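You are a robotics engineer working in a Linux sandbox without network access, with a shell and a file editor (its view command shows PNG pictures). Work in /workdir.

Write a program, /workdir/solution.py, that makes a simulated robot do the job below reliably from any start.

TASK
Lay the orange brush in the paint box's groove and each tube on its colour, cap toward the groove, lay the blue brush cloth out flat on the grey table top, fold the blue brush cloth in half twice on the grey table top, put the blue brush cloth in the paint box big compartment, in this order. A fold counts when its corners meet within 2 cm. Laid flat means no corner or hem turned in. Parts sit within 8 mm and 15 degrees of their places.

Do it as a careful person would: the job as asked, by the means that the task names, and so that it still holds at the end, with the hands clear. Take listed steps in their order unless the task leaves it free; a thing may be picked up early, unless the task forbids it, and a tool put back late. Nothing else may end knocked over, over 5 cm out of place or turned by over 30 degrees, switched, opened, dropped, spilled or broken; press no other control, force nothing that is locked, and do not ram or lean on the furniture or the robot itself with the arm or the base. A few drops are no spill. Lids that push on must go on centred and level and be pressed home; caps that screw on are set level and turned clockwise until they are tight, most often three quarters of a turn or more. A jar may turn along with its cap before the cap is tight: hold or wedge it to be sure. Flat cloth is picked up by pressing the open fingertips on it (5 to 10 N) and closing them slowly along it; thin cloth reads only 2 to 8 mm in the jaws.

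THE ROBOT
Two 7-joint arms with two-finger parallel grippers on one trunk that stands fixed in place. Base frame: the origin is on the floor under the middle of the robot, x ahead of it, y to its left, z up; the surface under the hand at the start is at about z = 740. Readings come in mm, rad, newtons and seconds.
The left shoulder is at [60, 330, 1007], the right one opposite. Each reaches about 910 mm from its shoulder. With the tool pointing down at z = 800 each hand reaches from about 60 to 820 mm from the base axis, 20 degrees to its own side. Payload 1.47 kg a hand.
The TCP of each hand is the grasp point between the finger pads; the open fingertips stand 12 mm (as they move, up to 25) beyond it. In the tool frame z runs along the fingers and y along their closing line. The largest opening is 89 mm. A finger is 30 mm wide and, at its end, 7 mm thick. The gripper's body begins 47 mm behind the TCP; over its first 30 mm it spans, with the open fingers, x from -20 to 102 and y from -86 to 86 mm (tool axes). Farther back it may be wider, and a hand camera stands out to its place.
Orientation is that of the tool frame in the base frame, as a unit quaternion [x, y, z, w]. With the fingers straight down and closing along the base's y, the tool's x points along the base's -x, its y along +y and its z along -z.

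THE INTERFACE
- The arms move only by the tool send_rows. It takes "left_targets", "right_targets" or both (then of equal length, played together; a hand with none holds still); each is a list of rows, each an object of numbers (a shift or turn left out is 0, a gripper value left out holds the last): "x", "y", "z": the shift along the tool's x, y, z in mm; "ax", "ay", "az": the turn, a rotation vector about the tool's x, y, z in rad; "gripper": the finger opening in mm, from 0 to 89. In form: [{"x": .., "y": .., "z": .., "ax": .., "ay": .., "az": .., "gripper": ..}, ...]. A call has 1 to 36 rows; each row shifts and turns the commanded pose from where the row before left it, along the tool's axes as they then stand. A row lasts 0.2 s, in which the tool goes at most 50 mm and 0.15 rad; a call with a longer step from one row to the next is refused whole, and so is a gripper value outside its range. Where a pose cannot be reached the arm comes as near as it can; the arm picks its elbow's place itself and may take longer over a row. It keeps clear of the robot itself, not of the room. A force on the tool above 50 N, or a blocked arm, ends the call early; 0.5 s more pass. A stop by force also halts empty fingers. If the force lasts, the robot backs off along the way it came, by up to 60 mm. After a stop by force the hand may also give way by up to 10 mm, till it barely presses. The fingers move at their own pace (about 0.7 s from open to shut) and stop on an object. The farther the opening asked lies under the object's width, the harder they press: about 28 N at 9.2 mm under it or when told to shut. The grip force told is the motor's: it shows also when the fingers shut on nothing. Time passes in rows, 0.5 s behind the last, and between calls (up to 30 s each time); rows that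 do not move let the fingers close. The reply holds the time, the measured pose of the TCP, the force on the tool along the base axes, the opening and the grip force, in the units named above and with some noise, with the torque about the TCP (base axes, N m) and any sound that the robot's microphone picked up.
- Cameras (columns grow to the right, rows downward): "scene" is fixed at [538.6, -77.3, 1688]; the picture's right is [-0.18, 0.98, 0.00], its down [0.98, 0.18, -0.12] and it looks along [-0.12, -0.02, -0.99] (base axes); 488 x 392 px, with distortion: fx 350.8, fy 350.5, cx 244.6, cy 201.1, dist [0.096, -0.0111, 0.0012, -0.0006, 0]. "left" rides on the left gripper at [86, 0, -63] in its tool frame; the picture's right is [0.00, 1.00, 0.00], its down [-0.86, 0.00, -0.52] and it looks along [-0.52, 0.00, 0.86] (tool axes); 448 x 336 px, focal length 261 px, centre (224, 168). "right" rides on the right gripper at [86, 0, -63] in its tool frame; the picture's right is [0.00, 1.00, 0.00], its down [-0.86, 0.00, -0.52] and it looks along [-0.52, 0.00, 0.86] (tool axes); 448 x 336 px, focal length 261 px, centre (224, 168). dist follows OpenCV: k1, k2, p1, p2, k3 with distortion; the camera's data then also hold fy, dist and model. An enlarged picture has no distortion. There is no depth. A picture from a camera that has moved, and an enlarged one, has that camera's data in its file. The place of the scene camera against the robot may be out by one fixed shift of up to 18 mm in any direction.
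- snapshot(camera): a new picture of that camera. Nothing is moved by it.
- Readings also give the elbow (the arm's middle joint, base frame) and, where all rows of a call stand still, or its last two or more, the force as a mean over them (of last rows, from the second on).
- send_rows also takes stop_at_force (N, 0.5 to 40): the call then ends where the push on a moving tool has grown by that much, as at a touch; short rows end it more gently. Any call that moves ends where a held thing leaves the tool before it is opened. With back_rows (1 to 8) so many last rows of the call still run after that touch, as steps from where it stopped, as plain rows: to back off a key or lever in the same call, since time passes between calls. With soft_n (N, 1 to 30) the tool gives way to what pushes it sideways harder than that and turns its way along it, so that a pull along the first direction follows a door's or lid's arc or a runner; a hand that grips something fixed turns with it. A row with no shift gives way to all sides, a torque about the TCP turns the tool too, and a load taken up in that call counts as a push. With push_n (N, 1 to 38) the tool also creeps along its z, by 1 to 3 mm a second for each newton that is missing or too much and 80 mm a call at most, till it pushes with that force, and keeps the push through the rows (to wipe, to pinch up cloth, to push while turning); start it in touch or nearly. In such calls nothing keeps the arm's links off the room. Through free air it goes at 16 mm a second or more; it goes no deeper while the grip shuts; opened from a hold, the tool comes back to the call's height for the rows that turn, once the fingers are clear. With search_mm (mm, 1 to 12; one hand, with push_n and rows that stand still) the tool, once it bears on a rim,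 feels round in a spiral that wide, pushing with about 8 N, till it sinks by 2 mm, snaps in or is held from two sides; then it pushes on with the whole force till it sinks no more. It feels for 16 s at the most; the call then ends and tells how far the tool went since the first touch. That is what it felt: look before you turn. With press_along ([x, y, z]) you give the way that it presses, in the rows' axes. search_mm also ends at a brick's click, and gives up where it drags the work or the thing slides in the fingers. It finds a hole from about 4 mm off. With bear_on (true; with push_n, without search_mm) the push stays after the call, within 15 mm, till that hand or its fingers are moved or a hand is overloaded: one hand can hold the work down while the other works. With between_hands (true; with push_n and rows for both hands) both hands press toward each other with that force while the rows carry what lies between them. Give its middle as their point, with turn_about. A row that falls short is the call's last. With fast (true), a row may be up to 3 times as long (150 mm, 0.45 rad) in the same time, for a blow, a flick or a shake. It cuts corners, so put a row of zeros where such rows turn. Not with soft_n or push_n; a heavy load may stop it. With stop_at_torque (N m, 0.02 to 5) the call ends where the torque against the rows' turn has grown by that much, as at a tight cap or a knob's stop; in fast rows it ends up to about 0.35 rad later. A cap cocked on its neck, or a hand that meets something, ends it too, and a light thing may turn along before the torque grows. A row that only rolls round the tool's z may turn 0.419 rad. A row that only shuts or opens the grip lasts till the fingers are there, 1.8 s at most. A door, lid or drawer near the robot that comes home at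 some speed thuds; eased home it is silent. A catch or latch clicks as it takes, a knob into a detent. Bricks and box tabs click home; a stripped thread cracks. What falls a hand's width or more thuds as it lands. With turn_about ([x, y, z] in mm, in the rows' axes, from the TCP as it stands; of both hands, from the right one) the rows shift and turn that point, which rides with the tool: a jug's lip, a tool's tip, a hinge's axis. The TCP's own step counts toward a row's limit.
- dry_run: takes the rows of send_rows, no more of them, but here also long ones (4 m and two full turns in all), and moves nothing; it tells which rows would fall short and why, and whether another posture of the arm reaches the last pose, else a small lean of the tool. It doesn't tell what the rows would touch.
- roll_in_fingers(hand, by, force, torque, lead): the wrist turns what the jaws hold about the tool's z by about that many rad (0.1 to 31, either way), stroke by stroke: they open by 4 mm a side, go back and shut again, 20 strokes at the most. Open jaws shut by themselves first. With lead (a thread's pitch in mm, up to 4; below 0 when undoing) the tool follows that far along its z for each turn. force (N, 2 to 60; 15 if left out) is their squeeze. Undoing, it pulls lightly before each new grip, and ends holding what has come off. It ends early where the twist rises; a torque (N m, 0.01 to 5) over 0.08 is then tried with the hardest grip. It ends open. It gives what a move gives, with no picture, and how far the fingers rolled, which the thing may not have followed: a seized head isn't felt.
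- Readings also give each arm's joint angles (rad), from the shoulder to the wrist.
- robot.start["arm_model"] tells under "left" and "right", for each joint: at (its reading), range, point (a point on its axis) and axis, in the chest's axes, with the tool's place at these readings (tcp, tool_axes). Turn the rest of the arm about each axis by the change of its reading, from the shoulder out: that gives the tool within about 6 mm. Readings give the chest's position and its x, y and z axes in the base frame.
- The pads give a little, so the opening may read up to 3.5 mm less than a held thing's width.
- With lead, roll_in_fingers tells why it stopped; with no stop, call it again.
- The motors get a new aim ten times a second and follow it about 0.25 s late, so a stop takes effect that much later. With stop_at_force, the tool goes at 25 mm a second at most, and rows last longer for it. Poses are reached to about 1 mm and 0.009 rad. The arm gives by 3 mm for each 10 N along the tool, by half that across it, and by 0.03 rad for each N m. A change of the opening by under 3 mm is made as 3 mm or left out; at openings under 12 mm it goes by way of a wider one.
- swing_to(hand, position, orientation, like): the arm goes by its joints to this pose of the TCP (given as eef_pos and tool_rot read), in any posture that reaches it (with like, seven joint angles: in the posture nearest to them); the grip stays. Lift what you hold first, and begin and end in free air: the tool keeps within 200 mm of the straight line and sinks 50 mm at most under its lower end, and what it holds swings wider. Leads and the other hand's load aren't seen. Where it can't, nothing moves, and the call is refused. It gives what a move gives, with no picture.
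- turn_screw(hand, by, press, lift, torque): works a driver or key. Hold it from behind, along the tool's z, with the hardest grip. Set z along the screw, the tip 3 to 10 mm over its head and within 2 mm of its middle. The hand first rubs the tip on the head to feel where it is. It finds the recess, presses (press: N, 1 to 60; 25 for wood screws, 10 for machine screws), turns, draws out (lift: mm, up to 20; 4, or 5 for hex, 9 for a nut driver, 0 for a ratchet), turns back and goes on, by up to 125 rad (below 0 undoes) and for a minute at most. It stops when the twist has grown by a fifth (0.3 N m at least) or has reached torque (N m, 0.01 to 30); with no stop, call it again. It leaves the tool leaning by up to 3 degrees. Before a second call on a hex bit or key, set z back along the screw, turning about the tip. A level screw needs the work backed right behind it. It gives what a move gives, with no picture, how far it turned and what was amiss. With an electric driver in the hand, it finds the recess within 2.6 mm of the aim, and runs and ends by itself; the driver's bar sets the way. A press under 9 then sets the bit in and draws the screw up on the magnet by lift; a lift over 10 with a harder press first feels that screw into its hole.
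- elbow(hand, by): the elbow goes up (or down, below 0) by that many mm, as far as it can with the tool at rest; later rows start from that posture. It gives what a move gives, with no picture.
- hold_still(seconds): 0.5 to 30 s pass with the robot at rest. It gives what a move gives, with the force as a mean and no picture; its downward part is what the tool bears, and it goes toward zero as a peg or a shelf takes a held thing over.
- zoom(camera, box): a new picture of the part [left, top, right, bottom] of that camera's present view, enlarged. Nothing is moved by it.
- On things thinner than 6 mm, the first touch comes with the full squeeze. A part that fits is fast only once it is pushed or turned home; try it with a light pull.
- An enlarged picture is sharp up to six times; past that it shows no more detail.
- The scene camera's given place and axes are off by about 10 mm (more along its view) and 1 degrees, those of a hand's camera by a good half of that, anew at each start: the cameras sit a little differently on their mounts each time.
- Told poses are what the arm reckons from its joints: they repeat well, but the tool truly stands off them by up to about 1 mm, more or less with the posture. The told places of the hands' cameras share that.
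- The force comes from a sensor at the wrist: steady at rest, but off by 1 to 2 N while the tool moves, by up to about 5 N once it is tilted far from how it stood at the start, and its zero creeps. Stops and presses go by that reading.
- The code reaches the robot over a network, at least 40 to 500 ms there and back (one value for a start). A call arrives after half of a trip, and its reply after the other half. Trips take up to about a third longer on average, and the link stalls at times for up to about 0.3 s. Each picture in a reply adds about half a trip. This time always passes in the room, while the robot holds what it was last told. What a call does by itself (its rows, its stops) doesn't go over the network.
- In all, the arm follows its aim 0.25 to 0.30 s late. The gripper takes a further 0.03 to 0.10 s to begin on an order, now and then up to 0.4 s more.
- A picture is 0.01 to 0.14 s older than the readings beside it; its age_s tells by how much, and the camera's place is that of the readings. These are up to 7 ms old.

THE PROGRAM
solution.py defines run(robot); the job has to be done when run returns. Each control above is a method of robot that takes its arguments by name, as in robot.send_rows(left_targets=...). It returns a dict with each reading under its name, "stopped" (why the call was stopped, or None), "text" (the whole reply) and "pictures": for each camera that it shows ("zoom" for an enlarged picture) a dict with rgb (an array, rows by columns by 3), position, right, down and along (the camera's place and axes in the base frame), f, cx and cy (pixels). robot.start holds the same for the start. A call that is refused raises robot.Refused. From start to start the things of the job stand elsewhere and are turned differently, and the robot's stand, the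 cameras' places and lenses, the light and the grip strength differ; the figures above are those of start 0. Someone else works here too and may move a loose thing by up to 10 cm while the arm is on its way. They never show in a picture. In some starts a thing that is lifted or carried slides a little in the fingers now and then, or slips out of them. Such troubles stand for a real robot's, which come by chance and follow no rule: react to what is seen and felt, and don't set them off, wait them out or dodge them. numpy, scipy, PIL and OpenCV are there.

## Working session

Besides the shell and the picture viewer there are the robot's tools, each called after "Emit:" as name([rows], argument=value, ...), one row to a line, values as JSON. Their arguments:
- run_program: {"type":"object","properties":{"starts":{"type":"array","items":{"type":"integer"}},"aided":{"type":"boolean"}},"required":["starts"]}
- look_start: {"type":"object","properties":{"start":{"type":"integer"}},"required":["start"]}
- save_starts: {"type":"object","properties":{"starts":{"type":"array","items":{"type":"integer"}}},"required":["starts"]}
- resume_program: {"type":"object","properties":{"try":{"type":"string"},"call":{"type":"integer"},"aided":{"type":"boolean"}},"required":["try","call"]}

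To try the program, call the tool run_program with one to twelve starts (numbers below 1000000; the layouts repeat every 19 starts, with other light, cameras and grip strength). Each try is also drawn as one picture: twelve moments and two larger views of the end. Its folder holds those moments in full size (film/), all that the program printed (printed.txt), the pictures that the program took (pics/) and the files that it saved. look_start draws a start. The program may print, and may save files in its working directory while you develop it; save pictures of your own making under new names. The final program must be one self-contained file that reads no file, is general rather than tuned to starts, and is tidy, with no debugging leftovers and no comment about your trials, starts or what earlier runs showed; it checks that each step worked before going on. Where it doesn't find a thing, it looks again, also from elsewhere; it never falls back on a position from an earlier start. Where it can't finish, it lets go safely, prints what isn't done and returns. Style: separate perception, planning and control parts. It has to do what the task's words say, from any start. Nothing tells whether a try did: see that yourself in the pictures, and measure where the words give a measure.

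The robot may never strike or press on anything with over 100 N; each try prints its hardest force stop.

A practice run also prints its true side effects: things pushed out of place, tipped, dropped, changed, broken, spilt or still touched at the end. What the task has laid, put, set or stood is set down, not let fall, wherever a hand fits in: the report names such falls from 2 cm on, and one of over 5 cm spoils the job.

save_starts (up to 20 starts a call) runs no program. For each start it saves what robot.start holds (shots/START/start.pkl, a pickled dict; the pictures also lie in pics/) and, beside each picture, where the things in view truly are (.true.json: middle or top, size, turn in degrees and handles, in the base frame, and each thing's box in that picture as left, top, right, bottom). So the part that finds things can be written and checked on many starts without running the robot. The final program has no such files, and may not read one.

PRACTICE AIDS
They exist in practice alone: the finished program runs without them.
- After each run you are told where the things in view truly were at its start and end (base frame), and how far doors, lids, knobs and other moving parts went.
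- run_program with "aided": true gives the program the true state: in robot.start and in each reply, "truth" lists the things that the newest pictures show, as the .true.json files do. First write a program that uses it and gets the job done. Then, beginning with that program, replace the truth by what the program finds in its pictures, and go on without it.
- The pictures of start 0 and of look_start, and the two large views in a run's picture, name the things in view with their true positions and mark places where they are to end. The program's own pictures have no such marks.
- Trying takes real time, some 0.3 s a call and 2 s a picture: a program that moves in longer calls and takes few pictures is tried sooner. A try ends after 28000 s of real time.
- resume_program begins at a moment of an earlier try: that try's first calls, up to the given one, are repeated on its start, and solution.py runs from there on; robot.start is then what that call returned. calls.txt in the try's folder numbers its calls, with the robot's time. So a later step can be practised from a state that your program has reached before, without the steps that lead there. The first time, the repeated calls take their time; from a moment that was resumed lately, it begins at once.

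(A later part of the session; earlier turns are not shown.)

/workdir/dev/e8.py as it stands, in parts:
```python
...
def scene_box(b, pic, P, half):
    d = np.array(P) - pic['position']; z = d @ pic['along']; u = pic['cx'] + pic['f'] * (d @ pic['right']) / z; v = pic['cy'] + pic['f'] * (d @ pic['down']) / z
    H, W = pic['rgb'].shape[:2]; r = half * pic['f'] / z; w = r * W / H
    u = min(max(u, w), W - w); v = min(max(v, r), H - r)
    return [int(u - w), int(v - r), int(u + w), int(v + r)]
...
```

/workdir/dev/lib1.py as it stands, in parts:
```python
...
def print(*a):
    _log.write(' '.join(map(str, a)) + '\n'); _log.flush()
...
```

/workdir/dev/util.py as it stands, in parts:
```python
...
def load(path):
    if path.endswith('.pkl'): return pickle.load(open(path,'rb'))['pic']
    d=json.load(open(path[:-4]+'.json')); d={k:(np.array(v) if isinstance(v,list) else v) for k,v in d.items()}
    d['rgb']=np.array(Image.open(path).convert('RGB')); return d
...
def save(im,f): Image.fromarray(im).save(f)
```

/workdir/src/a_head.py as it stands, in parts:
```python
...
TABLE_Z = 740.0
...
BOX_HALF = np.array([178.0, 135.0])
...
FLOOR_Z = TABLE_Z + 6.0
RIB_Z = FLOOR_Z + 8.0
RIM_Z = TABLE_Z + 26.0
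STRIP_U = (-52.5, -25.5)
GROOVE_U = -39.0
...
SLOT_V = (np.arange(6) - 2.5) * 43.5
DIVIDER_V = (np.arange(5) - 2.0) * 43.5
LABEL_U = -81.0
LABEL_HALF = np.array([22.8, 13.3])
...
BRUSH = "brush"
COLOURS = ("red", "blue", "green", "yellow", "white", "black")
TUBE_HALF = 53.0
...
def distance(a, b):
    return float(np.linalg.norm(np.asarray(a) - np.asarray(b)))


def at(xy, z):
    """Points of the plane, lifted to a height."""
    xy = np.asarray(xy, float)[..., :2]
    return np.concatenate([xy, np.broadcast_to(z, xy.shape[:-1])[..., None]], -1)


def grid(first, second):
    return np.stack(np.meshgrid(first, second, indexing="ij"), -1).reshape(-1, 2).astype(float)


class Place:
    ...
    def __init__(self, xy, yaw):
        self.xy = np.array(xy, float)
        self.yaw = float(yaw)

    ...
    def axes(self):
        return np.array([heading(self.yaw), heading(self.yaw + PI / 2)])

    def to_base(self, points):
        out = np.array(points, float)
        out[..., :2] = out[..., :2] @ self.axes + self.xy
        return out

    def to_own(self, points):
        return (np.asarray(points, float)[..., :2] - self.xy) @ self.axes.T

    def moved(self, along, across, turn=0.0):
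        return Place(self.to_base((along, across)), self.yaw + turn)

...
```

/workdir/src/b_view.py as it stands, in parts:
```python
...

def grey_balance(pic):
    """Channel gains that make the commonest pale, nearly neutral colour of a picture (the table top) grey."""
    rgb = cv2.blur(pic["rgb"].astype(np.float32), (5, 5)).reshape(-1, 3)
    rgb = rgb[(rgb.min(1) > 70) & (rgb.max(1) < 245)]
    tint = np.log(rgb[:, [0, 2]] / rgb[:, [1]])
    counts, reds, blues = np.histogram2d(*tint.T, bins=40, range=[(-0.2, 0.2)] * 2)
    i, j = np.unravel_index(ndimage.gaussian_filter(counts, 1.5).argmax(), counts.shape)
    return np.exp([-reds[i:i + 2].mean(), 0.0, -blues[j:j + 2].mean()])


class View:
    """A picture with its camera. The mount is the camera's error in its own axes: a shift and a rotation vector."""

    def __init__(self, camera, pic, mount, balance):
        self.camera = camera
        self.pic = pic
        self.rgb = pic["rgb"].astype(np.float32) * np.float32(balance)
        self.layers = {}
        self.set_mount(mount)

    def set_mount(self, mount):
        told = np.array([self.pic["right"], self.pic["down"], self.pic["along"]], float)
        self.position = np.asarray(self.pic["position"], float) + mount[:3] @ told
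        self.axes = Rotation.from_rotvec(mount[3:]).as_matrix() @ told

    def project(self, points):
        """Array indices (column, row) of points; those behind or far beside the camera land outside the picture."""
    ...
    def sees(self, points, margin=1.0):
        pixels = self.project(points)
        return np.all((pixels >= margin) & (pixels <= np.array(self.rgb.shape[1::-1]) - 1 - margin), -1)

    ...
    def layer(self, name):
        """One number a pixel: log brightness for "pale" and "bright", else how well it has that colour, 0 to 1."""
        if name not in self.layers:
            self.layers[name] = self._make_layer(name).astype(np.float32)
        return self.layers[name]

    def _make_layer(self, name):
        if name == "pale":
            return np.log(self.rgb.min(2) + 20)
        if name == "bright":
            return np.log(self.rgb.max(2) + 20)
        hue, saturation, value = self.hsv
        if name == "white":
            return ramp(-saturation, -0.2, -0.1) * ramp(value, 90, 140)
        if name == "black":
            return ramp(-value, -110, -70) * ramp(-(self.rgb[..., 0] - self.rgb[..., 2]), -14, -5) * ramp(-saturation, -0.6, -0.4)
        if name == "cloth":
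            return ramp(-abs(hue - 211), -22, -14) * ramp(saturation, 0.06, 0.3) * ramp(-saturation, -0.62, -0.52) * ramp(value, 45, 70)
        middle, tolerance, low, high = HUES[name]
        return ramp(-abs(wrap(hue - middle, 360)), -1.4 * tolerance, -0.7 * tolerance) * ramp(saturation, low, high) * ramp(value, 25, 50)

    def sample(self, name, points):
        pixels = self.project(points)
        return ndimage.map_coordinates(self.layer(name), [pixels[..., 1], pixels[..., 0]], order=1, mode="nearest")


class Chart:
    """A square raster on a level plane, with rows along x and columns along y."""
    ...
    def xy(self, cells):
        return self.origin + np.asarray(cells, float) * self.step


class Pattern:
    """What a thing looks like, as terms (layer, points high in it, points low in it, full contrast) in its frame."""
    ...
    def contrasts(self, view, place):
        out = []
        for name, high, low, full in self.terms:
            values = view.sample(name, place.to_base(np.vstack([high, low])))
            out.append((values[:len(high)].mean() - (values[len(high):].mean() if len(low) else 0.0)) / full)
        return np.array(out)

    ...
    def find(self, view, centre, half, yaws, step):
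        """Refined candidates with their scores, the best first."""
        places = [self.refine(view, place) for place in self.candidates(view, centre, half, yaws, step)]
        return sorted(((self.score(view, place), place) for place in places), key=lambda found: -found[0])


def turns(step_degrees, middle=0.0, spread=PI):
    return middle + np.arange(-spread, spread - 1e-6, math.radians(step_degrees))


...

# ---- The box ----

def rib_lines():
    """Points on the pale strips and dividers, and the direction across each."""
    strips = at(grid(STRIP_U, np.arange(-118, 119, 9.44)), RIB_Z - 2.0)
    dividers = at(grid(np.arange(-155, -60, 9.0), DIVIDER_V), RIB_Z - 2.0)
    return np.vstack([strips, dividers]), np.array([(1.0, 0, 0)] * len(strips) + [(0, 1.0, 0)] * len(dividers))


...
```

View /workdir/v/a.png

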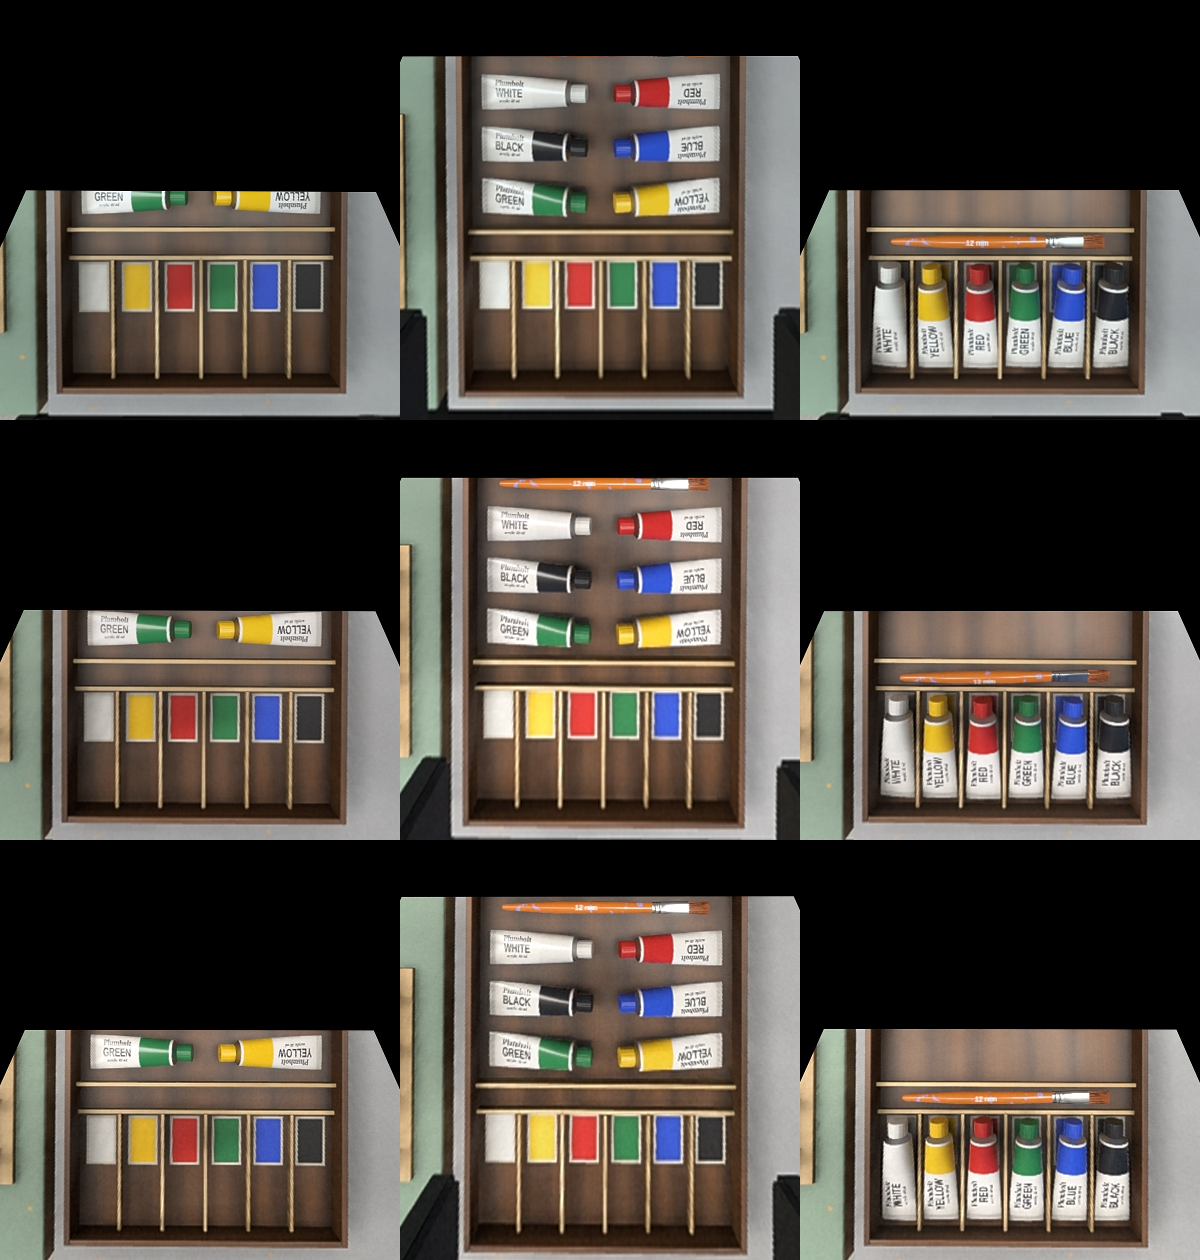

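```bash
cd /workdir && python - <<'E'
s=open('src/b_view.py').read()
i=s.index('# ---- The box ----')
s=s[:i]
open('src/b_view.py','w').write(s)
E
cat > src/c_box.py <<'E'
# ---- The box ----

def rib_lines():
    """Points on the pale strips and dividers, and the direction across each."""
    strips = at(grid(STRIP_U, np.linspace(-118, 118, 26)), RIB_Z - 3.0)
    dividers = at(grid(np.arange(-155, -60, 9.0), DIVIDER_V), RIB_Z - 3.0)
    return np.vstack([strips, dividers]), np.array([(1.0, 0, 0)] * len(strips) + [(0, 1.0, 0)] * len(dividers))


def box_pattern():
    def strips(shifts):
        return at(grid(np.add.outer(STRIP_U, shifts).ravel(), np.linspace(-118, 118, 26)), RIB_Z)

    def rim(out):
        u, v = BOX_HALF + out
        return at(np.vstack([grid([-u], np.arange(-120, 121, 20)), grid(np.arange(-170, 61, 20), [-v, v])]), RIM_Z)

    near_strip = at(grid([STRIP_U[0] - 16], np.linspace(-118, 118, 40)), RIB_Z)
    groove = at(grid([GROOVE_U], np.linspace(-118, 118, 40)), RIB_Z)
    return Pattern(RIB_Z, [("pale", strips([-1, 1]), strips([-8, 8]), 0.15), ("pale", rim(12), rim(-6), 0.6),
                           ("pale", np.vstack([near_strip, strips([0])]), np.vstack([groove, rim(-6)]), 0.4)])


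RIBS = rib_lines()
BOX_PATTERN = box_pattern()


def find_box(view, centre, half, yaws):
    """A rough place of the box, or None."""
    found = BOX_PATTERN.find(view, centre, half, yaws, 3.0)
    return found[0][1] if found and found[0][0] > 0.25 else None


def see_ribs(view, box, reach):
    """The rib points that are seen from nearly above, within reach of the model: (points, across, their pixels)."""
    points, across = RIBS
    offsets = np.arange(-reach - 4.0, reach + 4.01, 0.25)
    track = box.to_base(points[:, None] + offsets[:, None] * across[:, None])
    profiles = np.exp(view.sample("pale", track))
    ridge = -ndimage.gaussian_filter1d(profiles, 7.0, order=2, mode="nearest")[:, 16:-16] / profiles.mean(1, keepdims=True)
    best, rows = ridge.argmax(1), np.arange(len(points))
    slant = abs(((box.to_own(view.position) - points[:, :2]) * across[:, :2]).sum(1)) / (view.position[2] - RIB_Z)
    good = view.sees(track).all(1) & (slant < 0.42) & (ridge[rows, best] > 0.001) & (best > 0) & (best < ridge.shape[1] - 1)
    return points[good], across[good], view.project(track[rows, best + 16])[good]


def rib_errors(view, box, seen):
    """How far, in mm across the ribs, the model stands from where they were seen."""
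    points, across, pixels = seen
    here = view.project(box.to_base(points))
    step = view.project(box.to_base(points + across)) - here
    normal = (view.project(box.to_base(points + across[:, [1, 0, 2]])) - here)[:, ::-1] * (1, -1)
    return ((pixels - here) * normal).sum(1) / (step * normal).sum(1)


def fit_box(view, box):
    """The box fitted to its ribs from a close guess, or None if they are not there."""
    for reach in (5.0, 2.5):
        seen = see_ribs(view, box, reach)
        if len(seen[0]) < 20:
            return None
        p = optimize.least_squares(lambda p: np.r_[rib_errors(view, box.moved(p[0], p[1], p[2] / 100), seen), 0.05 * p],
                                   np.zeros(3), loss="cauchy", f_scale=0.6).x
        box = box.moved(p[0], p[1], p[2] / 100)
    on_strips, on_dividers = (seen[1][abs(rib_errors(view, box, seen)) < 1.2] > 0).sum(0)[:2]
    return box if on_strips >= 26 and on_dividers >= 12 and BOX_PATTERN.contrasts(view, box)[1] > 0.4 else None


def read_labels(view, box):
    """The slot of each colour, or None if the labels are not plain to see."""
    patch = grid(LABEL_U + np.linspace(-12, 12, 5), np.linspace(-5, 5, 3))
    points = np.array([box.to_base(at(patch + (0, v), FLOOR_Z)) for v in SLOT_V])
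    match = np.array([view.sample(colour, points).mean(1) for colour in COLOURS])
    rows, slots = optimize.linear_sum_assignment(-match)
    return dict(zip(COLOURS, slots.tolist())) if np.sort(match[rows, slots])[1] > 0.3 else None


def see_labels(view, box, slots):
    """The middles of the gaily coloured labels that show whole: (points in the box's frame, their pixels)."""
    points, pixels = [], []
    for colour in ("red", "blue", "green", "yellow"):
        point = np.array([LABEL_U, SLOT_V[slots[colour]], FLOOR_Z])
        chart = Chart(box.to_base(point)[:2], 65.0, FLOOR_Z, 0.5)
        weight = view.sample(colour, chart.points) * view.sees(chart.points)
        blobs, _ = ndimage.label(ndimage.binary_opening(weight > 0.5, iterations=6))
        for k in range(1, blobs.max() + 1):
            middle = chart.xy(ndimage.center_of_mass(blobs == k))
            area = (blobs == k).sum() * chart.step ** 2 / LABEL_AREA
            whole = view.sees(chart.points[ndimage.binary_dilation(blobs == k, iterations=4)]).all()
            if whole and 0.7 < area < 1.35 and distance(middle, box.to_base(point)[:2]) < 35:
                points.append(point)
                pixels.append(view.project(at(middle, FLOOR_Z)))
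    return np.reshape(points, (-1, 3)), np.reshape(pixels, (-1, 2))


def calibrate(views, guesses, slots):
    """From views of the box and its rough place in each: its true place, each camera's mount, and the worst misfit."""
    cameras = sorted({view.camera for view in views})
    spread = np.concatenate([np.repeat((10.0, 0.017) if camera == "scene" else (4.0, 0.008), 3) for camera in cameras])
    labels = [see_labels(view, guess, slots) for view, guess in zip(views, guesses)]
    ribs = []

    def unpack(p):
        mounts = dict(zip(cameras, (p[3:] * spread).reshape(-1, 6)))
        for view in views:
            view.set_mount(mounts[view.camera])
        return guesses[0].moved(p[0], p[1], p[2] / 100), mounts

    def label_errors(view, box, seen):
        points = box.to_base(seen[0])
        scale = np.linalg.norm(points - view.position, axis=1, keepdims=True) / view.pic["f"]
        return ((seen[1] - view.project(points)) * scale).ravel()

    def errors(p):
        box = unpack(p)[0]
        return np.concatenate([2.0 * label_errors(view, box, seen) for view, seen in zip(views, labels)]
                              + [0.6 * rib_errors(view, box, seen) for view, seen in zip(views, ribs)] + [p[3:]])

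    p = np.zeros(3 + len(spread))
    for reach in (4.0, 2.5, 2.5):
        p = optimize.least_squares(errors, p, loss="soft_l1", f_scale=1.0).x
        box, mounts = unpack(p)
        ribs = [see_ribs(view, box, reach) for view in views]
    misfit = max(abs(label_errors(view, box, seen)).mean() if len(seen[0]) > 1 else np.inf for view, seen in zip(views, labels))
    return box, mounts, misfit


E
sed -i 's/^LABEL_HALF = .*/LABEL_AREA = 43.0 * 24.0/' src/a_head.py
cat > dev/calt.py <<'E'
import sys,glob,pickle,time
exec(open('src/a_head.py').read()+open('src/b_view.py').read()+open('src/c_box.py').read())
np.set_printoptions(precision=2,suppress=True,linewidth=200)
out={}
for d in sorted(glob.glob('runs/01[13]_start*')):
    fs=sorted(glob.glob(d+'/p*_cal.pkl'))
    if not fs or d in('runs/011_start0','runs/011_start3'): continue
    Ds=[pickle.load(open(f,'rb')) for f in fs]; cams=[f.split('/')[-1].split('_')[1] for f in fs]
    y0=[t for t in Ds[-1]['truth'] if t['name']=='paint box big compartment'][0]['top'][1]
    st=int(d.split('start')[1]); S=pickle.load(open(f'shots/{st}/start.pkl','rb'))
    bal={c:grey_balance(S['pictures'][c]) for c in S['pictures']}
    V=[View(c,D['pic'],np.zeros(6),bal[c]) for c,D in zip(cams,Ds)]
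    b0=find_box(V[-1],(560,0),450,turns(4))
    if b0 is None: print(d,'no box'); continue
    b1=find_box(V[0],b0.xy,50,turns(2,b0.yaw,0.12))
    slots=read_labels(V[0],b1)
    G=[b1]*5+[b0]
    L=[see_labels(v,g,slots) for v,g in zip(V,G)]
    t=time.time(); box,m,res=calibrate(V,G,slots)
    print(d[5:],b0.xy-(438,y0),np.round(BOX_PATTERN.contrasts(V[-1],b0),1),np.round(BOX_PATTERN.contrasts(V[0],b1),1),[len(l[0]) for l in L],'box',box.xy-(438,y0),f'{math.degrees(box.yaw):.2f} res {res:.2f} {time.time()-t:.1f}s',m['left'][:3],np.degrees(m['left'][3:]))
    if len(sys.argv)>1:
      for v,l in zip(V,L):
        P=box.to_base(l[0]); J=np.array([np.linalg.solve(np.array([v.project(p+e)-v.project(p) for e in np.eye(3)[:2]]).T,q-v.project(p)) for p,q in zip(P,l[1])])
        s=see_ribs(v,box,2.5); e=rib_errors(v,box,s); k=s[1][:,0]>0
        print('    ',v.camera,J.mean(0),J.std(0),k.sum(),np.round([np.median(e[k]) if k.any() else 0,np.median(e[~k]) if (~k).any() else 0,np.median(abs(e))],2))
    out[d]=(m,bal,y0)
pickle.dump(out,open('v/cal.pkl','wb'))
E
python dev/calt.py 1 2>&1 | head -70
```

```text
011_start5 [-19.73  24.56] [-0.9  0.5 -0.2] [0.8 0.8 0.5] [4, 4, 4, 4, 4, 2] box [-1.75 -0.63] -0.80 res 1.53 0.5s [ 2.7  -1.68  4.42] [-0.12  0.1  -1.62]
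     left [-1.63 -0.07] [0.09 0.54] 52 [1.   0.   0.25]
     left [-2.03  0.54] [0.16 0.39] 31 [ 1.   -0.75  0.75]
     left [-2.48 -0.28] [0.36 0.55] 40 [0.75 1.37 1.25]
     right [-0.3  -0.43] [0.15 0.23] 0 [0.   0.25 0.25]
     right [-2.39 -0.32] [0.17 0.26] 52 [0.37 0.   0.25]
     scene [-1.93 -0.73] [0.21 0.19] 51 [0.25 0.12 0.25]
013_start0 [-15.23 -28.22] [-0.1 -0.1 -0.9] [-1.3  1.3  0.6] [4, 4, 4, 4, 4, 3] box [-2.78 -0.82] -0.67 res 1.46 0.6s [-0.31  3.68  6.09] [ 0.15  0.46 -1.08]
     left [-1.5  -0.14] [0.16 0.51] 52 [1.13 0.   0.5 ]
     left [-2.05  0.4 ] [0.23 0.38] 28 [ 0.75 -1.    0.75]
     left [-1.84 -0.46] [0.12 0.59] 27 [1.25 1.25 1.25]
     right [-0.44 -0.23] [0.19 0.26] 0 [0.   0.25 0.25]
     right [-2.22 -0.34] [0.03 0.43] 52 [0.37 0.25 0.25]
     scene [-2.39 -0.37] [0.26 0.23] 52 [0.5  0.   0.25]
Traceback (most recent call last):
  File "/workdir/dev/calt.py", line 18, in <module>
    L=[see_labels(v,g,slots) for v,g in zip(V,G)]
       ~~~~~~~~~~^^^^^^^^^^^
  File "<string>", line 369, in see_labels
TypeError: 'NoneType' object is not subscriptable
```

```bash
cd /workdir && cat > /tmp/r.py <<'E'
import sys,glob,pickle,time
exec(open('src/a_head.py').read()+open('src/b_view.py').read()+open('src/c_box.py').read())
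from PIL import Image
np.set_printoptions(precision=2,suppress=True,linewidth=200)
ims=[]
for st in (0,3,4,7,9,10,12,15):
    d=f'runs/013_start{st}'
    S=pickle.load(open(f'shots/{st}/start.pkl','rb'))
    bal={c:grey_balance(S['pictures'][c]) for c in S['pictures']}
    D=pickle.load(open(glob.glob(d+'/p*scene_box.pkl')[0],'rb'))
    y0=[t for t in D['truth'] if t['name']=='paint box big compartment'][0]['top'][1]
    v=View('scene',D['pic'],np.zeros(6),bal['scene']); b=find_box(v,(438,y0),60,turns(2,0,0.12)); b=fit_box(v,b)
    sl=read_labels(v,b); L=see_labels(v,b,sl); P=b.to_base(L[0])
    J=np.array([np.linalg.solve(np.array([v.project(p+e)-v.project(p) for e in np.eye(3)[:2]]).T,q-v.project(p)) for p,q in zip(P,L[1])])@b.axes.T
    s=see_ribs(v,b,2.5); e=rib_errors(v,b,s)
    print(st,v.position,J.T.ravel(),[round(float(np.mean(e[(s[0][:,0]==u)&(s[1][:,0]>0)])),2) for u in STRIP_U],[round(float(np.mean(e[(s[0][:,1]==u)&(s[1][:,1]>0)])),2) for u in DIVIDER_V])
    D=pickle.load(open(sorted(glob.glob(d+'/p*left_cal.pkl'))[0],'rb'))
    v=View('left',D['pic'],np.zeros(6),bal['left']); b=find_box(v,(438,y0),60,turns(2,0,0.12))
    patch = grid(LABEL_U + np.linspace(-12, 12, 5), np.linspace(-5, 5, 3))
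    points = np.array([b.to_base(at(patch + (0, q), FLOOR_Z)) for q in SLOT_V])
    print('   ',bal['left'],b.xy-(438,y0),np.array([v.sample(c,points).mean(1) for c in COLOURS])[range(6),[3,1,2,4,5,0]],[np.round([ndimage.map_coordinates(h,v.project(points[k]).T[::-1],order=1).mean() for h in v.hsv],2).tolist() for k in (0,2,5)])
    ims.append(np.clip(v.rgb,0,255).astype(np.uint8))
Image.fromarray(np.vstack([np.hstack(ims[:4]),np.hstack(ims[4:])])).save('v/a.png')
E
python /tmp/r.py
```

```text
0 [ 538.6  -77.3 1688. ] [-3.71 -3.7  -3.79 -3.74 -0.53 -1.1  -0.82 -0.19] [-0.59, 0.61] [-1.07, -0.5, 0.0, 0.43, 0.84]
    [0.98 1.   1.  ] [ 5.35 -0.77] [1.   1.   0.95 1.   1.   0.99] [[190.36000061035156, 0.029999999329447746, 69.54000091552734], [137.4199981689453, 0.49000000953674316, 125.36000061035156], [48.2599983215332, 0.029999999329447746, 199.4199981689453]]
3 [ 640.2   80.1 1687.2] [-3.18 -3.2  -3.43 -3.15 -0.38 -1.04 -0.79 -0.1 ] [-0.36, 0.39] [-0.95, -0.48, 0.0, 0.5, 0.93]
    [1.03 1.   0.99] [ 8.64 -0.74] [1.   1.   0.99 1.   1.   1.  ] [[89.91000366210938, 0.029999999329447746, 53.869998931884766], [136.77999877929688, 0.5, 109.44999694824219], [42.189998626708984, 0.05999999865889549, 181.1199951171875]]
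4 [ 443.7  256.8 1649.2] [-1.98 -2.13 -2.25 -1.96 -1.59  1.14 -0.32 -2.96] [-0.19, 0.24] [1.43, 0.18, -1.07, -2.23, nan]
    [1.11 1.   1.19] [-45.26  14.47] [0. 0. 0. 0. 0. 0.] [[10.739999771118164, 0.41999998688697815, 93.5], [9.609999656677246, 0.3799999952316284, 123.12000274658203], [26.549999237060547, 0.5, 35.400001525878906]]
7 [ 709.5  -68.9 1684.7] [-3.01 -3.01 -3.19 -2.89 -0.8  -1.2  -1.08 -0.42] [-0.22, 0.22] [-0.59, -0.34, -0.02, 0.27, 0.8]
    [1.04 1.   0.98] [ 1.93 13.73] [0.01 0.   0.   0.   0.3  0.01] [[34.619998931884766, 0.27000001072883606, 173.74000549316406], [50.75, 0.27000001072883606, 151.92999267578125], [31.56999969482422, 0.2199999988079071, 95.16000366210938]]
9 [ 693.9  134.  1647.9] [-3.02 -2.9  -3.22 -3.15 -0.33 -0.42 -0.44 -0.22] [-0.2, 0.21] [-0.34, -0.16, -0.05, 0.18, 0.5]
    [1.   1.   1.01] [-5.98 -8.8 ] [1.   1.   0.99 1.   1.   0.98] [[129.67999267578125, 0.05000000074505806, 55.540000915527344], [136.6300048828125, 0.5, 113.45999908447266], [37.290000915527344, 0.07000000029802322, 189.24000549316406]]
10 [ 611.8  256.  1644.4] [-3.65 -3.73 -3.7  -3.5   0.32 -0.68 -0.27  1.01] [-0.5, 0.5] [-1.34, -0.7, 0.0, 0.75, 1.52]
    [1.12 1.   1.12] [-45.38  11.26] [0. 0. 0. 0. 0. 0.] [[11.510000228881836, 0.4300000071525574, 125.12999725341797], [9.6899995803833, 0.38999998569488525, 131.57000732421875], [138.6300048828125, 0.28999999165534973, 81.48999786376953]]
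12 [ 654.6   92.6 1664.1] [-2.99 -3.16 -3.48 -3.    8.46  7.77  7.95  8.75] [-0.34, 0.33] [-0.33, 0.05, 0.15, 0.33, -0.7]
    [1. 1. 1.] [-3.13 -6.69] [1.   1.   0.98 1.   1.   1.  ] [[120.37999725341797, 0.03999999910593033, 56.06999969482422], [136.75, 0.5, 111.94000244140625], [38.31999969482422, 0.05999999865889549, 179.74000549316406]]
15 [ 668.8   50.7 1663.3] [-2.47 -2.56 -2.6  -2.47 -0.66 -0.2  -0.42 -0.96] [-0.07, 0.07] [0.25, 0.14, 0.02, -0.14, -0.3]
    [1.11 1.   0.92] [-38.43  15.96] [0.13 0.25 0.13 0.12 0.02 0.39] [[71.6500015258789, 0.23999999463558197, 67.20999908447266], [52.15999984741211, 0.36000001430511475, 83.12999725341797], [24.030000686645508, 0.3199999928474426, 38.459999084472656]]
numpy/_core/fromnumeric.py:3860: RuntimeWarning: Mean of empty slice.
  return _methods._mean(a, axis=axis, dtype=dtype,
numpy/_core/_methods.py:144: RuntimeWarning: invalid value encountered in scalar divide
  ret = ret.dtype.type(ret / rcount)
```

View /workdir/v/a.png

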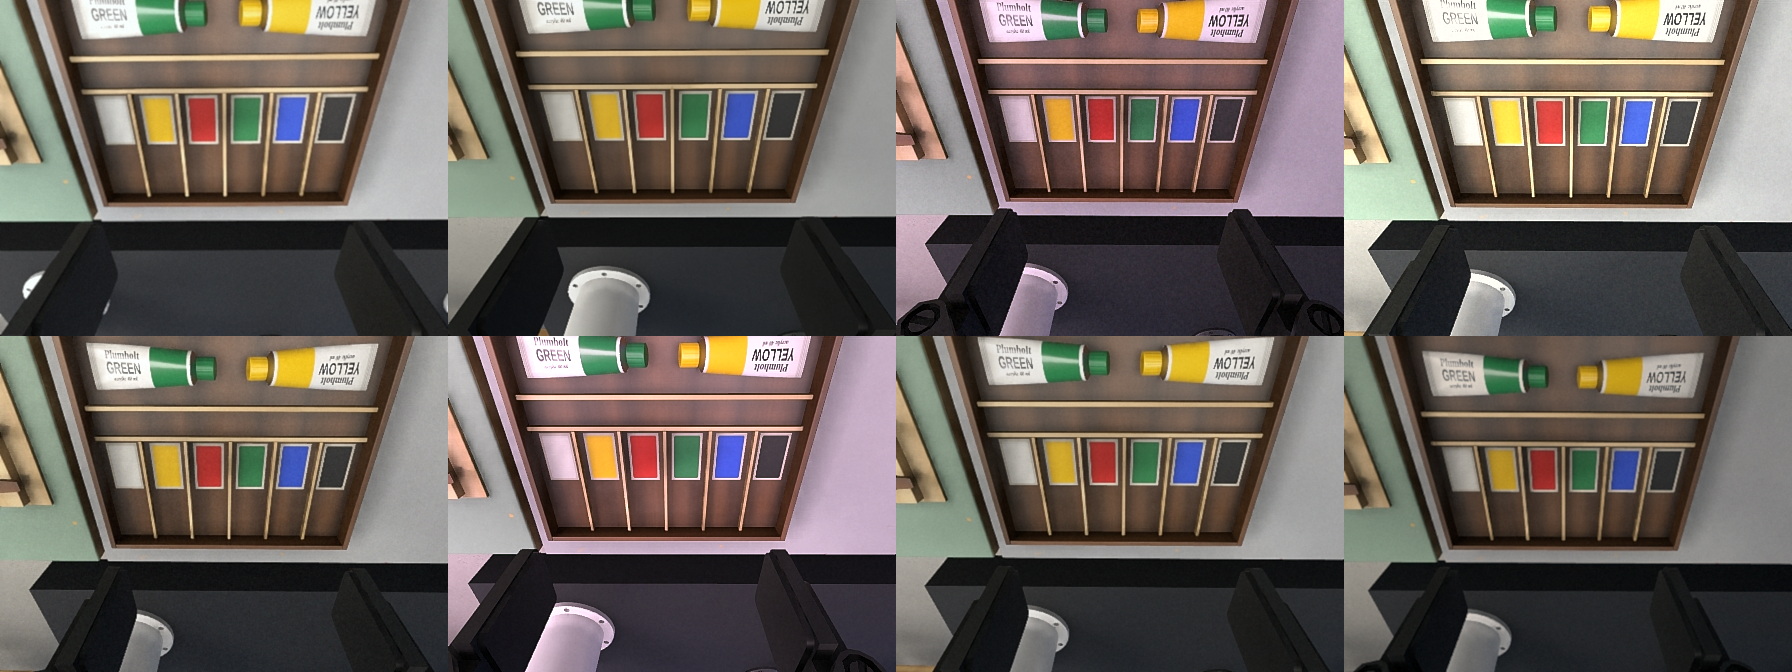

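```bash
cd /workdir && python - <<'E'
s=open('src/b_view.py').read()
i=s.index('def grey_balance'); j=s.index('class View')
s=s[:i]+s[j:]
s=s.replace('''        hue, saturation, value = self.hsv
''','''        if name == "paint":
            return np.max([self.layer(colour) for colour in GAY_COLOURS], 0)
        hue, saturation, value = self.hsv
''')
s=s.replace('''    def __init__(self, camera, pic, mount, balance):
        self.camera = camera
        self.pic = pic
        self.rgb = pic["rgb"].astype(np.float32) * np.float32(balance)
''','''    def __init__(self, camera, pic, mount=np.zeros(6), balance=np.ones(3)):
        self.camera = camera
        self.pic = pic
        self.rgb = pic["rgb"].astype(np.float32) * np.float32(balance)
''')
s=s.replace('''        if name == "pale":
            return np.log(self.rgb.min(2) + 20)
''','''        if name in ("R", "G", "B"):
            return self.rgb[..., "RGB".index(name)]
        if name == "pale":
            return np.log(self.rgb.min(2) + 20)
''')
open('src/b_view.py','w').write(s)
s=open('src/a_head.py').read()
s=s.replace('COLOURS = ("red", "blue", "green", "yellow", "white", "black")','GAY_COLOURS = ("red", "blue", "green", "yellow")\nCOLOURS = GAY_COLOURS + ("white", "black")').replace('GAY_COLOURS','BRIGHT_COLOURS').replace('LABEL_U = -81.0','LABEL_U = -83.5')
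open('src/a_head.py','w').write(s)
s=open('src/b_view.py').read().replace('GAY_COLOURS','BRIGHT_COLOURS'); open('src/b_view.py','w').write(s)
s=open('src/c_box.py').read()
i=s.index('    near_strip = '); j=s.index('RIBS = ')
s=s[:i]+'''    labels = at(grid(LABEL_U + np.linspace(-16, 16, 5), np.add.outer(SLOT_V, (-7, 0, 7)).ravel()), FLOOR_Z + 4)
    bare = at(grid([-150, -135, GROOVE_U], SLOT_V), FLOOR_Z)
    return Pattern(RIB_Z, [("pale", strips([-1, 1]), strips([-8, 8]), 0.2), ("pale", rim(12), rim(-6), 0.7), ("paint", labels, bare, 0.5)])


'''+s[j:]
s=s.replace('for colour in ("red", "blue", "green", "yellow"):','for colour in BRIGHT_COLOURS:').replace('gaily coloured','brightly coloured')
s=s.replace('''def see_ribs(''','''def grey_balance(view, box):
    """Channel gains that make the table top round the box grey."""
    u, v = BOX_HALF
    ring = np.vstack([grid(-u - np.arange(15, 30, 3), np.arange(-v, v, 3)), grid(np.arange(-u, 0, 3), -v - np.arange(15, 70, 3))])
    points = box.to_base(at(ring, TABLE_Z))
    rgb = np.stack([view.sample(channel, points[view.sees(points)]) for channel in "RGB"], 1) + 1.0
    rgb = rgb[(rgb.min(1) > 60) & (rgb.max(1) < 250) & (rgb.max(1) < 1.35 * rgb.min(1))]
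    return np.median(rgb[:, [1]] / rgb, 0) if len(rgb) > 50 else np.ones(3)


def see_ribs(''')
open('src/c_box.py','w').write(s)
s=open('dev/calt.py').read()
s=s.replace("""    bal={c:grey_balance(S['pictures'][c]) for c in S['pictures']}
    V=[View(c,D['pic'],np.zeros(6),bal[c]) for c,D in zip(cams,Ds)]
""","""    V=[View(c,D['pic']) for c,D in zip(cams,Ds)]
""").replace("""    slots=read_labels(V[0],b1)
""","""    b2=find_box(V[4],b0.xy,50,turns(2,b0.yaw,0.12))
    cs=[np.round(BOX_PATTERN.contrasts(v,b),1) for v,b in ((V[-1],b0),(V[0],b1))]
    bal={'scene':grey_balance(V[-1],b0),'left':grey_balance(V[0],b1),'right':grey_balance(V[4],b2)}
    V=[View(c,D['pic'],np.zeros(6),bal[c]) for c,D in zip(cams,Ds)]
    slots=read_labels(V[0],b1)
""").replace("np.round(BOX_PATTERN.contrasts(V[-1],b0),1),np.round(BOX_PATTERN.contrasts(V[0],b1),1),","*cs,bal['left'],")
open('dev/calt.py','w').write(s)
E
python dev/calt.py 1 2>&1 | grep -v "^ *right" | head -70
```

```text
011_start5 [-19.95  25.  ] [1.7 1.2 1.2] [2.3 1.8 1.3] [0.94 1.   1.01] [4, 4, 4, 4, 4, 2] box [-0.65 -0.17] -0.53 res 0.74 0.5s [ 3.56 -3.7   4.4 ] [ 0.25  0.26 -1.37]
     left [ 0.07 -0.06] [0.09 0.62] 52 [0.25 0.25 0.25]
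     left [-0.73  0.43] [0.13 0.18] 52 [ 0.5 -0.5  0.5]
     left [-0.98 -0.39] [0.31 0.41] 52 [0.5  1.25 1.25]
     scene [ 0.   -0.62] [0.16 0.13] 51 [0.   0.25 0.25]
Traceback (most recent call last):
  File "/workdir/dev/calt.py", line 17, in <module>
    bal={'scene':grey_balance(V[-1],b0),'left':grey_balance(V[0],b1),'right':grey_balance(V[4],b2)}
                                                                             ~~~~~~~~~~~~^^^^^^^^^
  File "<string>", line 319, in grey_balance
AttributeError: 'NoneType' object has no attribute 'to_base'
```

```bash
cd /workdir && cat > /tmp/r.py <<'E'
import sys,glob,pickle,time
exec(open('src/a_head.py').read()+open('src/b_view.py').read()+open('src/c_box.py').read())
np.set_printoptions(precision=1,suppress=True,linewidth=200)
for st in (0,4,10,15):
    d=f'runs/013_start{st}'
    for f in sorted(glob.glob(d+'/p*_cal.pkl')):
        D=pickle.load(open(f,'rb')); y0=[t for t in D['truth'] if t['name']=='paint box big compartment'][0]['top'][1]
        v=View('x',D['pic']); F=BOX_PATTERN.find(v,(438,y0),50,turns(2,0,0.12),3.0)
        print(st,f[-13:-8],[(round(s,2),b.xy-(438,y0),BOX_PATTERN.contrasts(v,b)) for s,b in F[:2]])
E
python /tmp/r.py | sed 's/array//g'
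```

```text
0 _left [(1.0, ([ 5.2, -0.8]), ([2.1, 1.1, 1.3], dtype=float32)), (0.53, ([  5.8, -44.5]), ([1.7, 0.5, 1.3], dtype=float32))]
0 _left [(1.0, ([1.9, 8. ]), ([1.8, 1.7, 1.2], dtype=float32)), (0.69, ([  2.4, -31.8]), ([1.7, 0.7, 1.2], dtype=float32))]
0 _left [(1.0, ([-2.2, -5.9]), ([1.6, 1.5, 1.2], dtype=float32)), (0.84, ([-2.5, 37.8]), ([1.6, 0.8, 1.2], dtype=float32))]
0 right [(0.96, ([-0.2, -1.4]), ([3.5, 1.4, 1. ], dtype=float32)), (0.33, ([ -0.1, -58.2]), ([2.7, 0.3, 1. ], dtype=float32))]
0 right [(0.3, ([15.6, -1.5]), ([1.2, 0.5, 0.6], dtype=float32)), (0.24, ([-5.3, -1.9]), ([2.6, 0.2, 1.1], dtype=float32))]
0 scene [(1.0, ([-15.4, -28.4]), ([1.5, 1.6, 1.2], dtype=float32)), (0.68, ([-15.3,   5. ]), ([1.5, 1.1, 0.7], dtype=float32))]
4 _left [(0.02, ([-27.9,  17.2]), ([0.2, 0.4, 0.2], dtype=float32)), (0.0, ([ 3.1, -2.6]), ([ 2.5, -0.8,  1.2], dtype=float32))]
4 _left [(0.36, ([-1.5,  8.6]), ([2.7, 0.4, 1.1], dtype=float32)), (0.35, ([  0.6, -33.1]), ([0.9, 0.4, 1.2], dtype=float32))]
4 _left [(1.0, ([-4.3, -7.1]), ([2.3, 1. , 1.1], dtype=float32)), (0.11, ([25. , -4.4]), ([0.9, 0.4, 0.3], dtype=float32))]
4 right [(0.32, ([-6.4, -0.9]), ([3.2, 0.3, 1.2], dtype=float32)), (0.12, ([20.4, -0.8]), ([1.7, 0.3, 0.4], dtype=float32))]
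4 right [(0.5, ([ 1.6, -9.7]), ([1.9, 0.8, 0.6], dtype=float32)), (0.21, ([ 1.5, 47.7]), ([1.7, 0.2, 1.2], dtype=float32))]
4 scene [(0.82, ([-0.8, -0.3]), ([1.6, 0.8, 1. ], dtype=float32)), (0.37, ([-1. , 31.4]), ([1.5, 0.5, 0.7], dtype=float32))]
10 _left [(0.91, ([ 4.4, 10.4]), ([2.8, 0.9, 1.1], dtype=float32)), (0.34, ([  4.3, -40.4]), ([2.3, 0.3, 1.1], dtype=float32))]
10 _left [(0.88, ([-8.7,  8.1]), ([2.3, 0.9, 1.2], dtype=float32)), (0.45, ([ -8.8, -34.2]), ([1.9, 0.4, 1.2], dtype=float32))]
10 _left [(1.0, ([  5.7, -12.5]), ([1.9, 1.1, 1. ], dtype=float32)), (0.59, ([ 8.1, 33.1]), ([1.1, 0.6, 1. ], dtype=float32))]
10 right [(0.42, ([-10.3,  46.1]), ([1.9, 0.4, 1.3], dtype=float32)), (0.31, ([-11.2, -51.9]), ([2.2, 0.4, 0.8], dtype=float32))]
10 right [(0.61, ([ 7. , -1.7]), ([2.7, 0.6, 1.3], dtype=float32)), (0.47, ([ 7.3, 41.9]), ([2.4, 0.5, 1.2], dtype=float32))]
10 scene [(1.0, ([-26.3,  13.1]), ([1.8, 1.7, 1.2], dtype=float32)), (1.0, ([-26.3,  54.8]), ([1.7, 1.1, 1.2], dtype=float32))]
15 _left [(0.08, ([11.9, -5.5]), ([0.3, 0.7, 0.3], dtype=float32)), (0.0, ([-12.2,   1.9]), ([ 2.3, -0.8,  1.1], dtype=float32))]
15 _left [(0.35, ([-7.4, -5.3]), ([2.2, 0.4, 1.1], dtype=float32)), (0.2, ([ -8.4, -50.5]), ([1.8, 0.2, 1.1], dtype=float32))]
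15 _left [(0.6, ([3., 8.]), ([2.1, 0.6, 1.1], dtype=float32)), (0.15, ([29.5,  7.6]), ([0.9, 0.4, 0.4], dtype=float32))]
15 right [(0.26, ([-2.3, -9.9]), ([3.1, 0.3, 0.9], dtype=float32)), (0.23, ([-2.9, 40.8]), ([3. , 0.2, 1.2], dtype=float32))]
15 right [(0.02, ([-29.7,  14.9]), ([0.3, 0.4, 0.1], dtype=float32)), (0.0, ([-2.3, -6. ]), ([ 2.3, -0.3,  1.1], dtype=float32))]
15 scene [(1.0, ([-7.9,  7.2]), ([1.9, 1.1, 1.2], dtype=float32)), (0.41, ([ -7.7, -34.8]), ([1.5, 0.4, 1.2], dtype=float32))]
```

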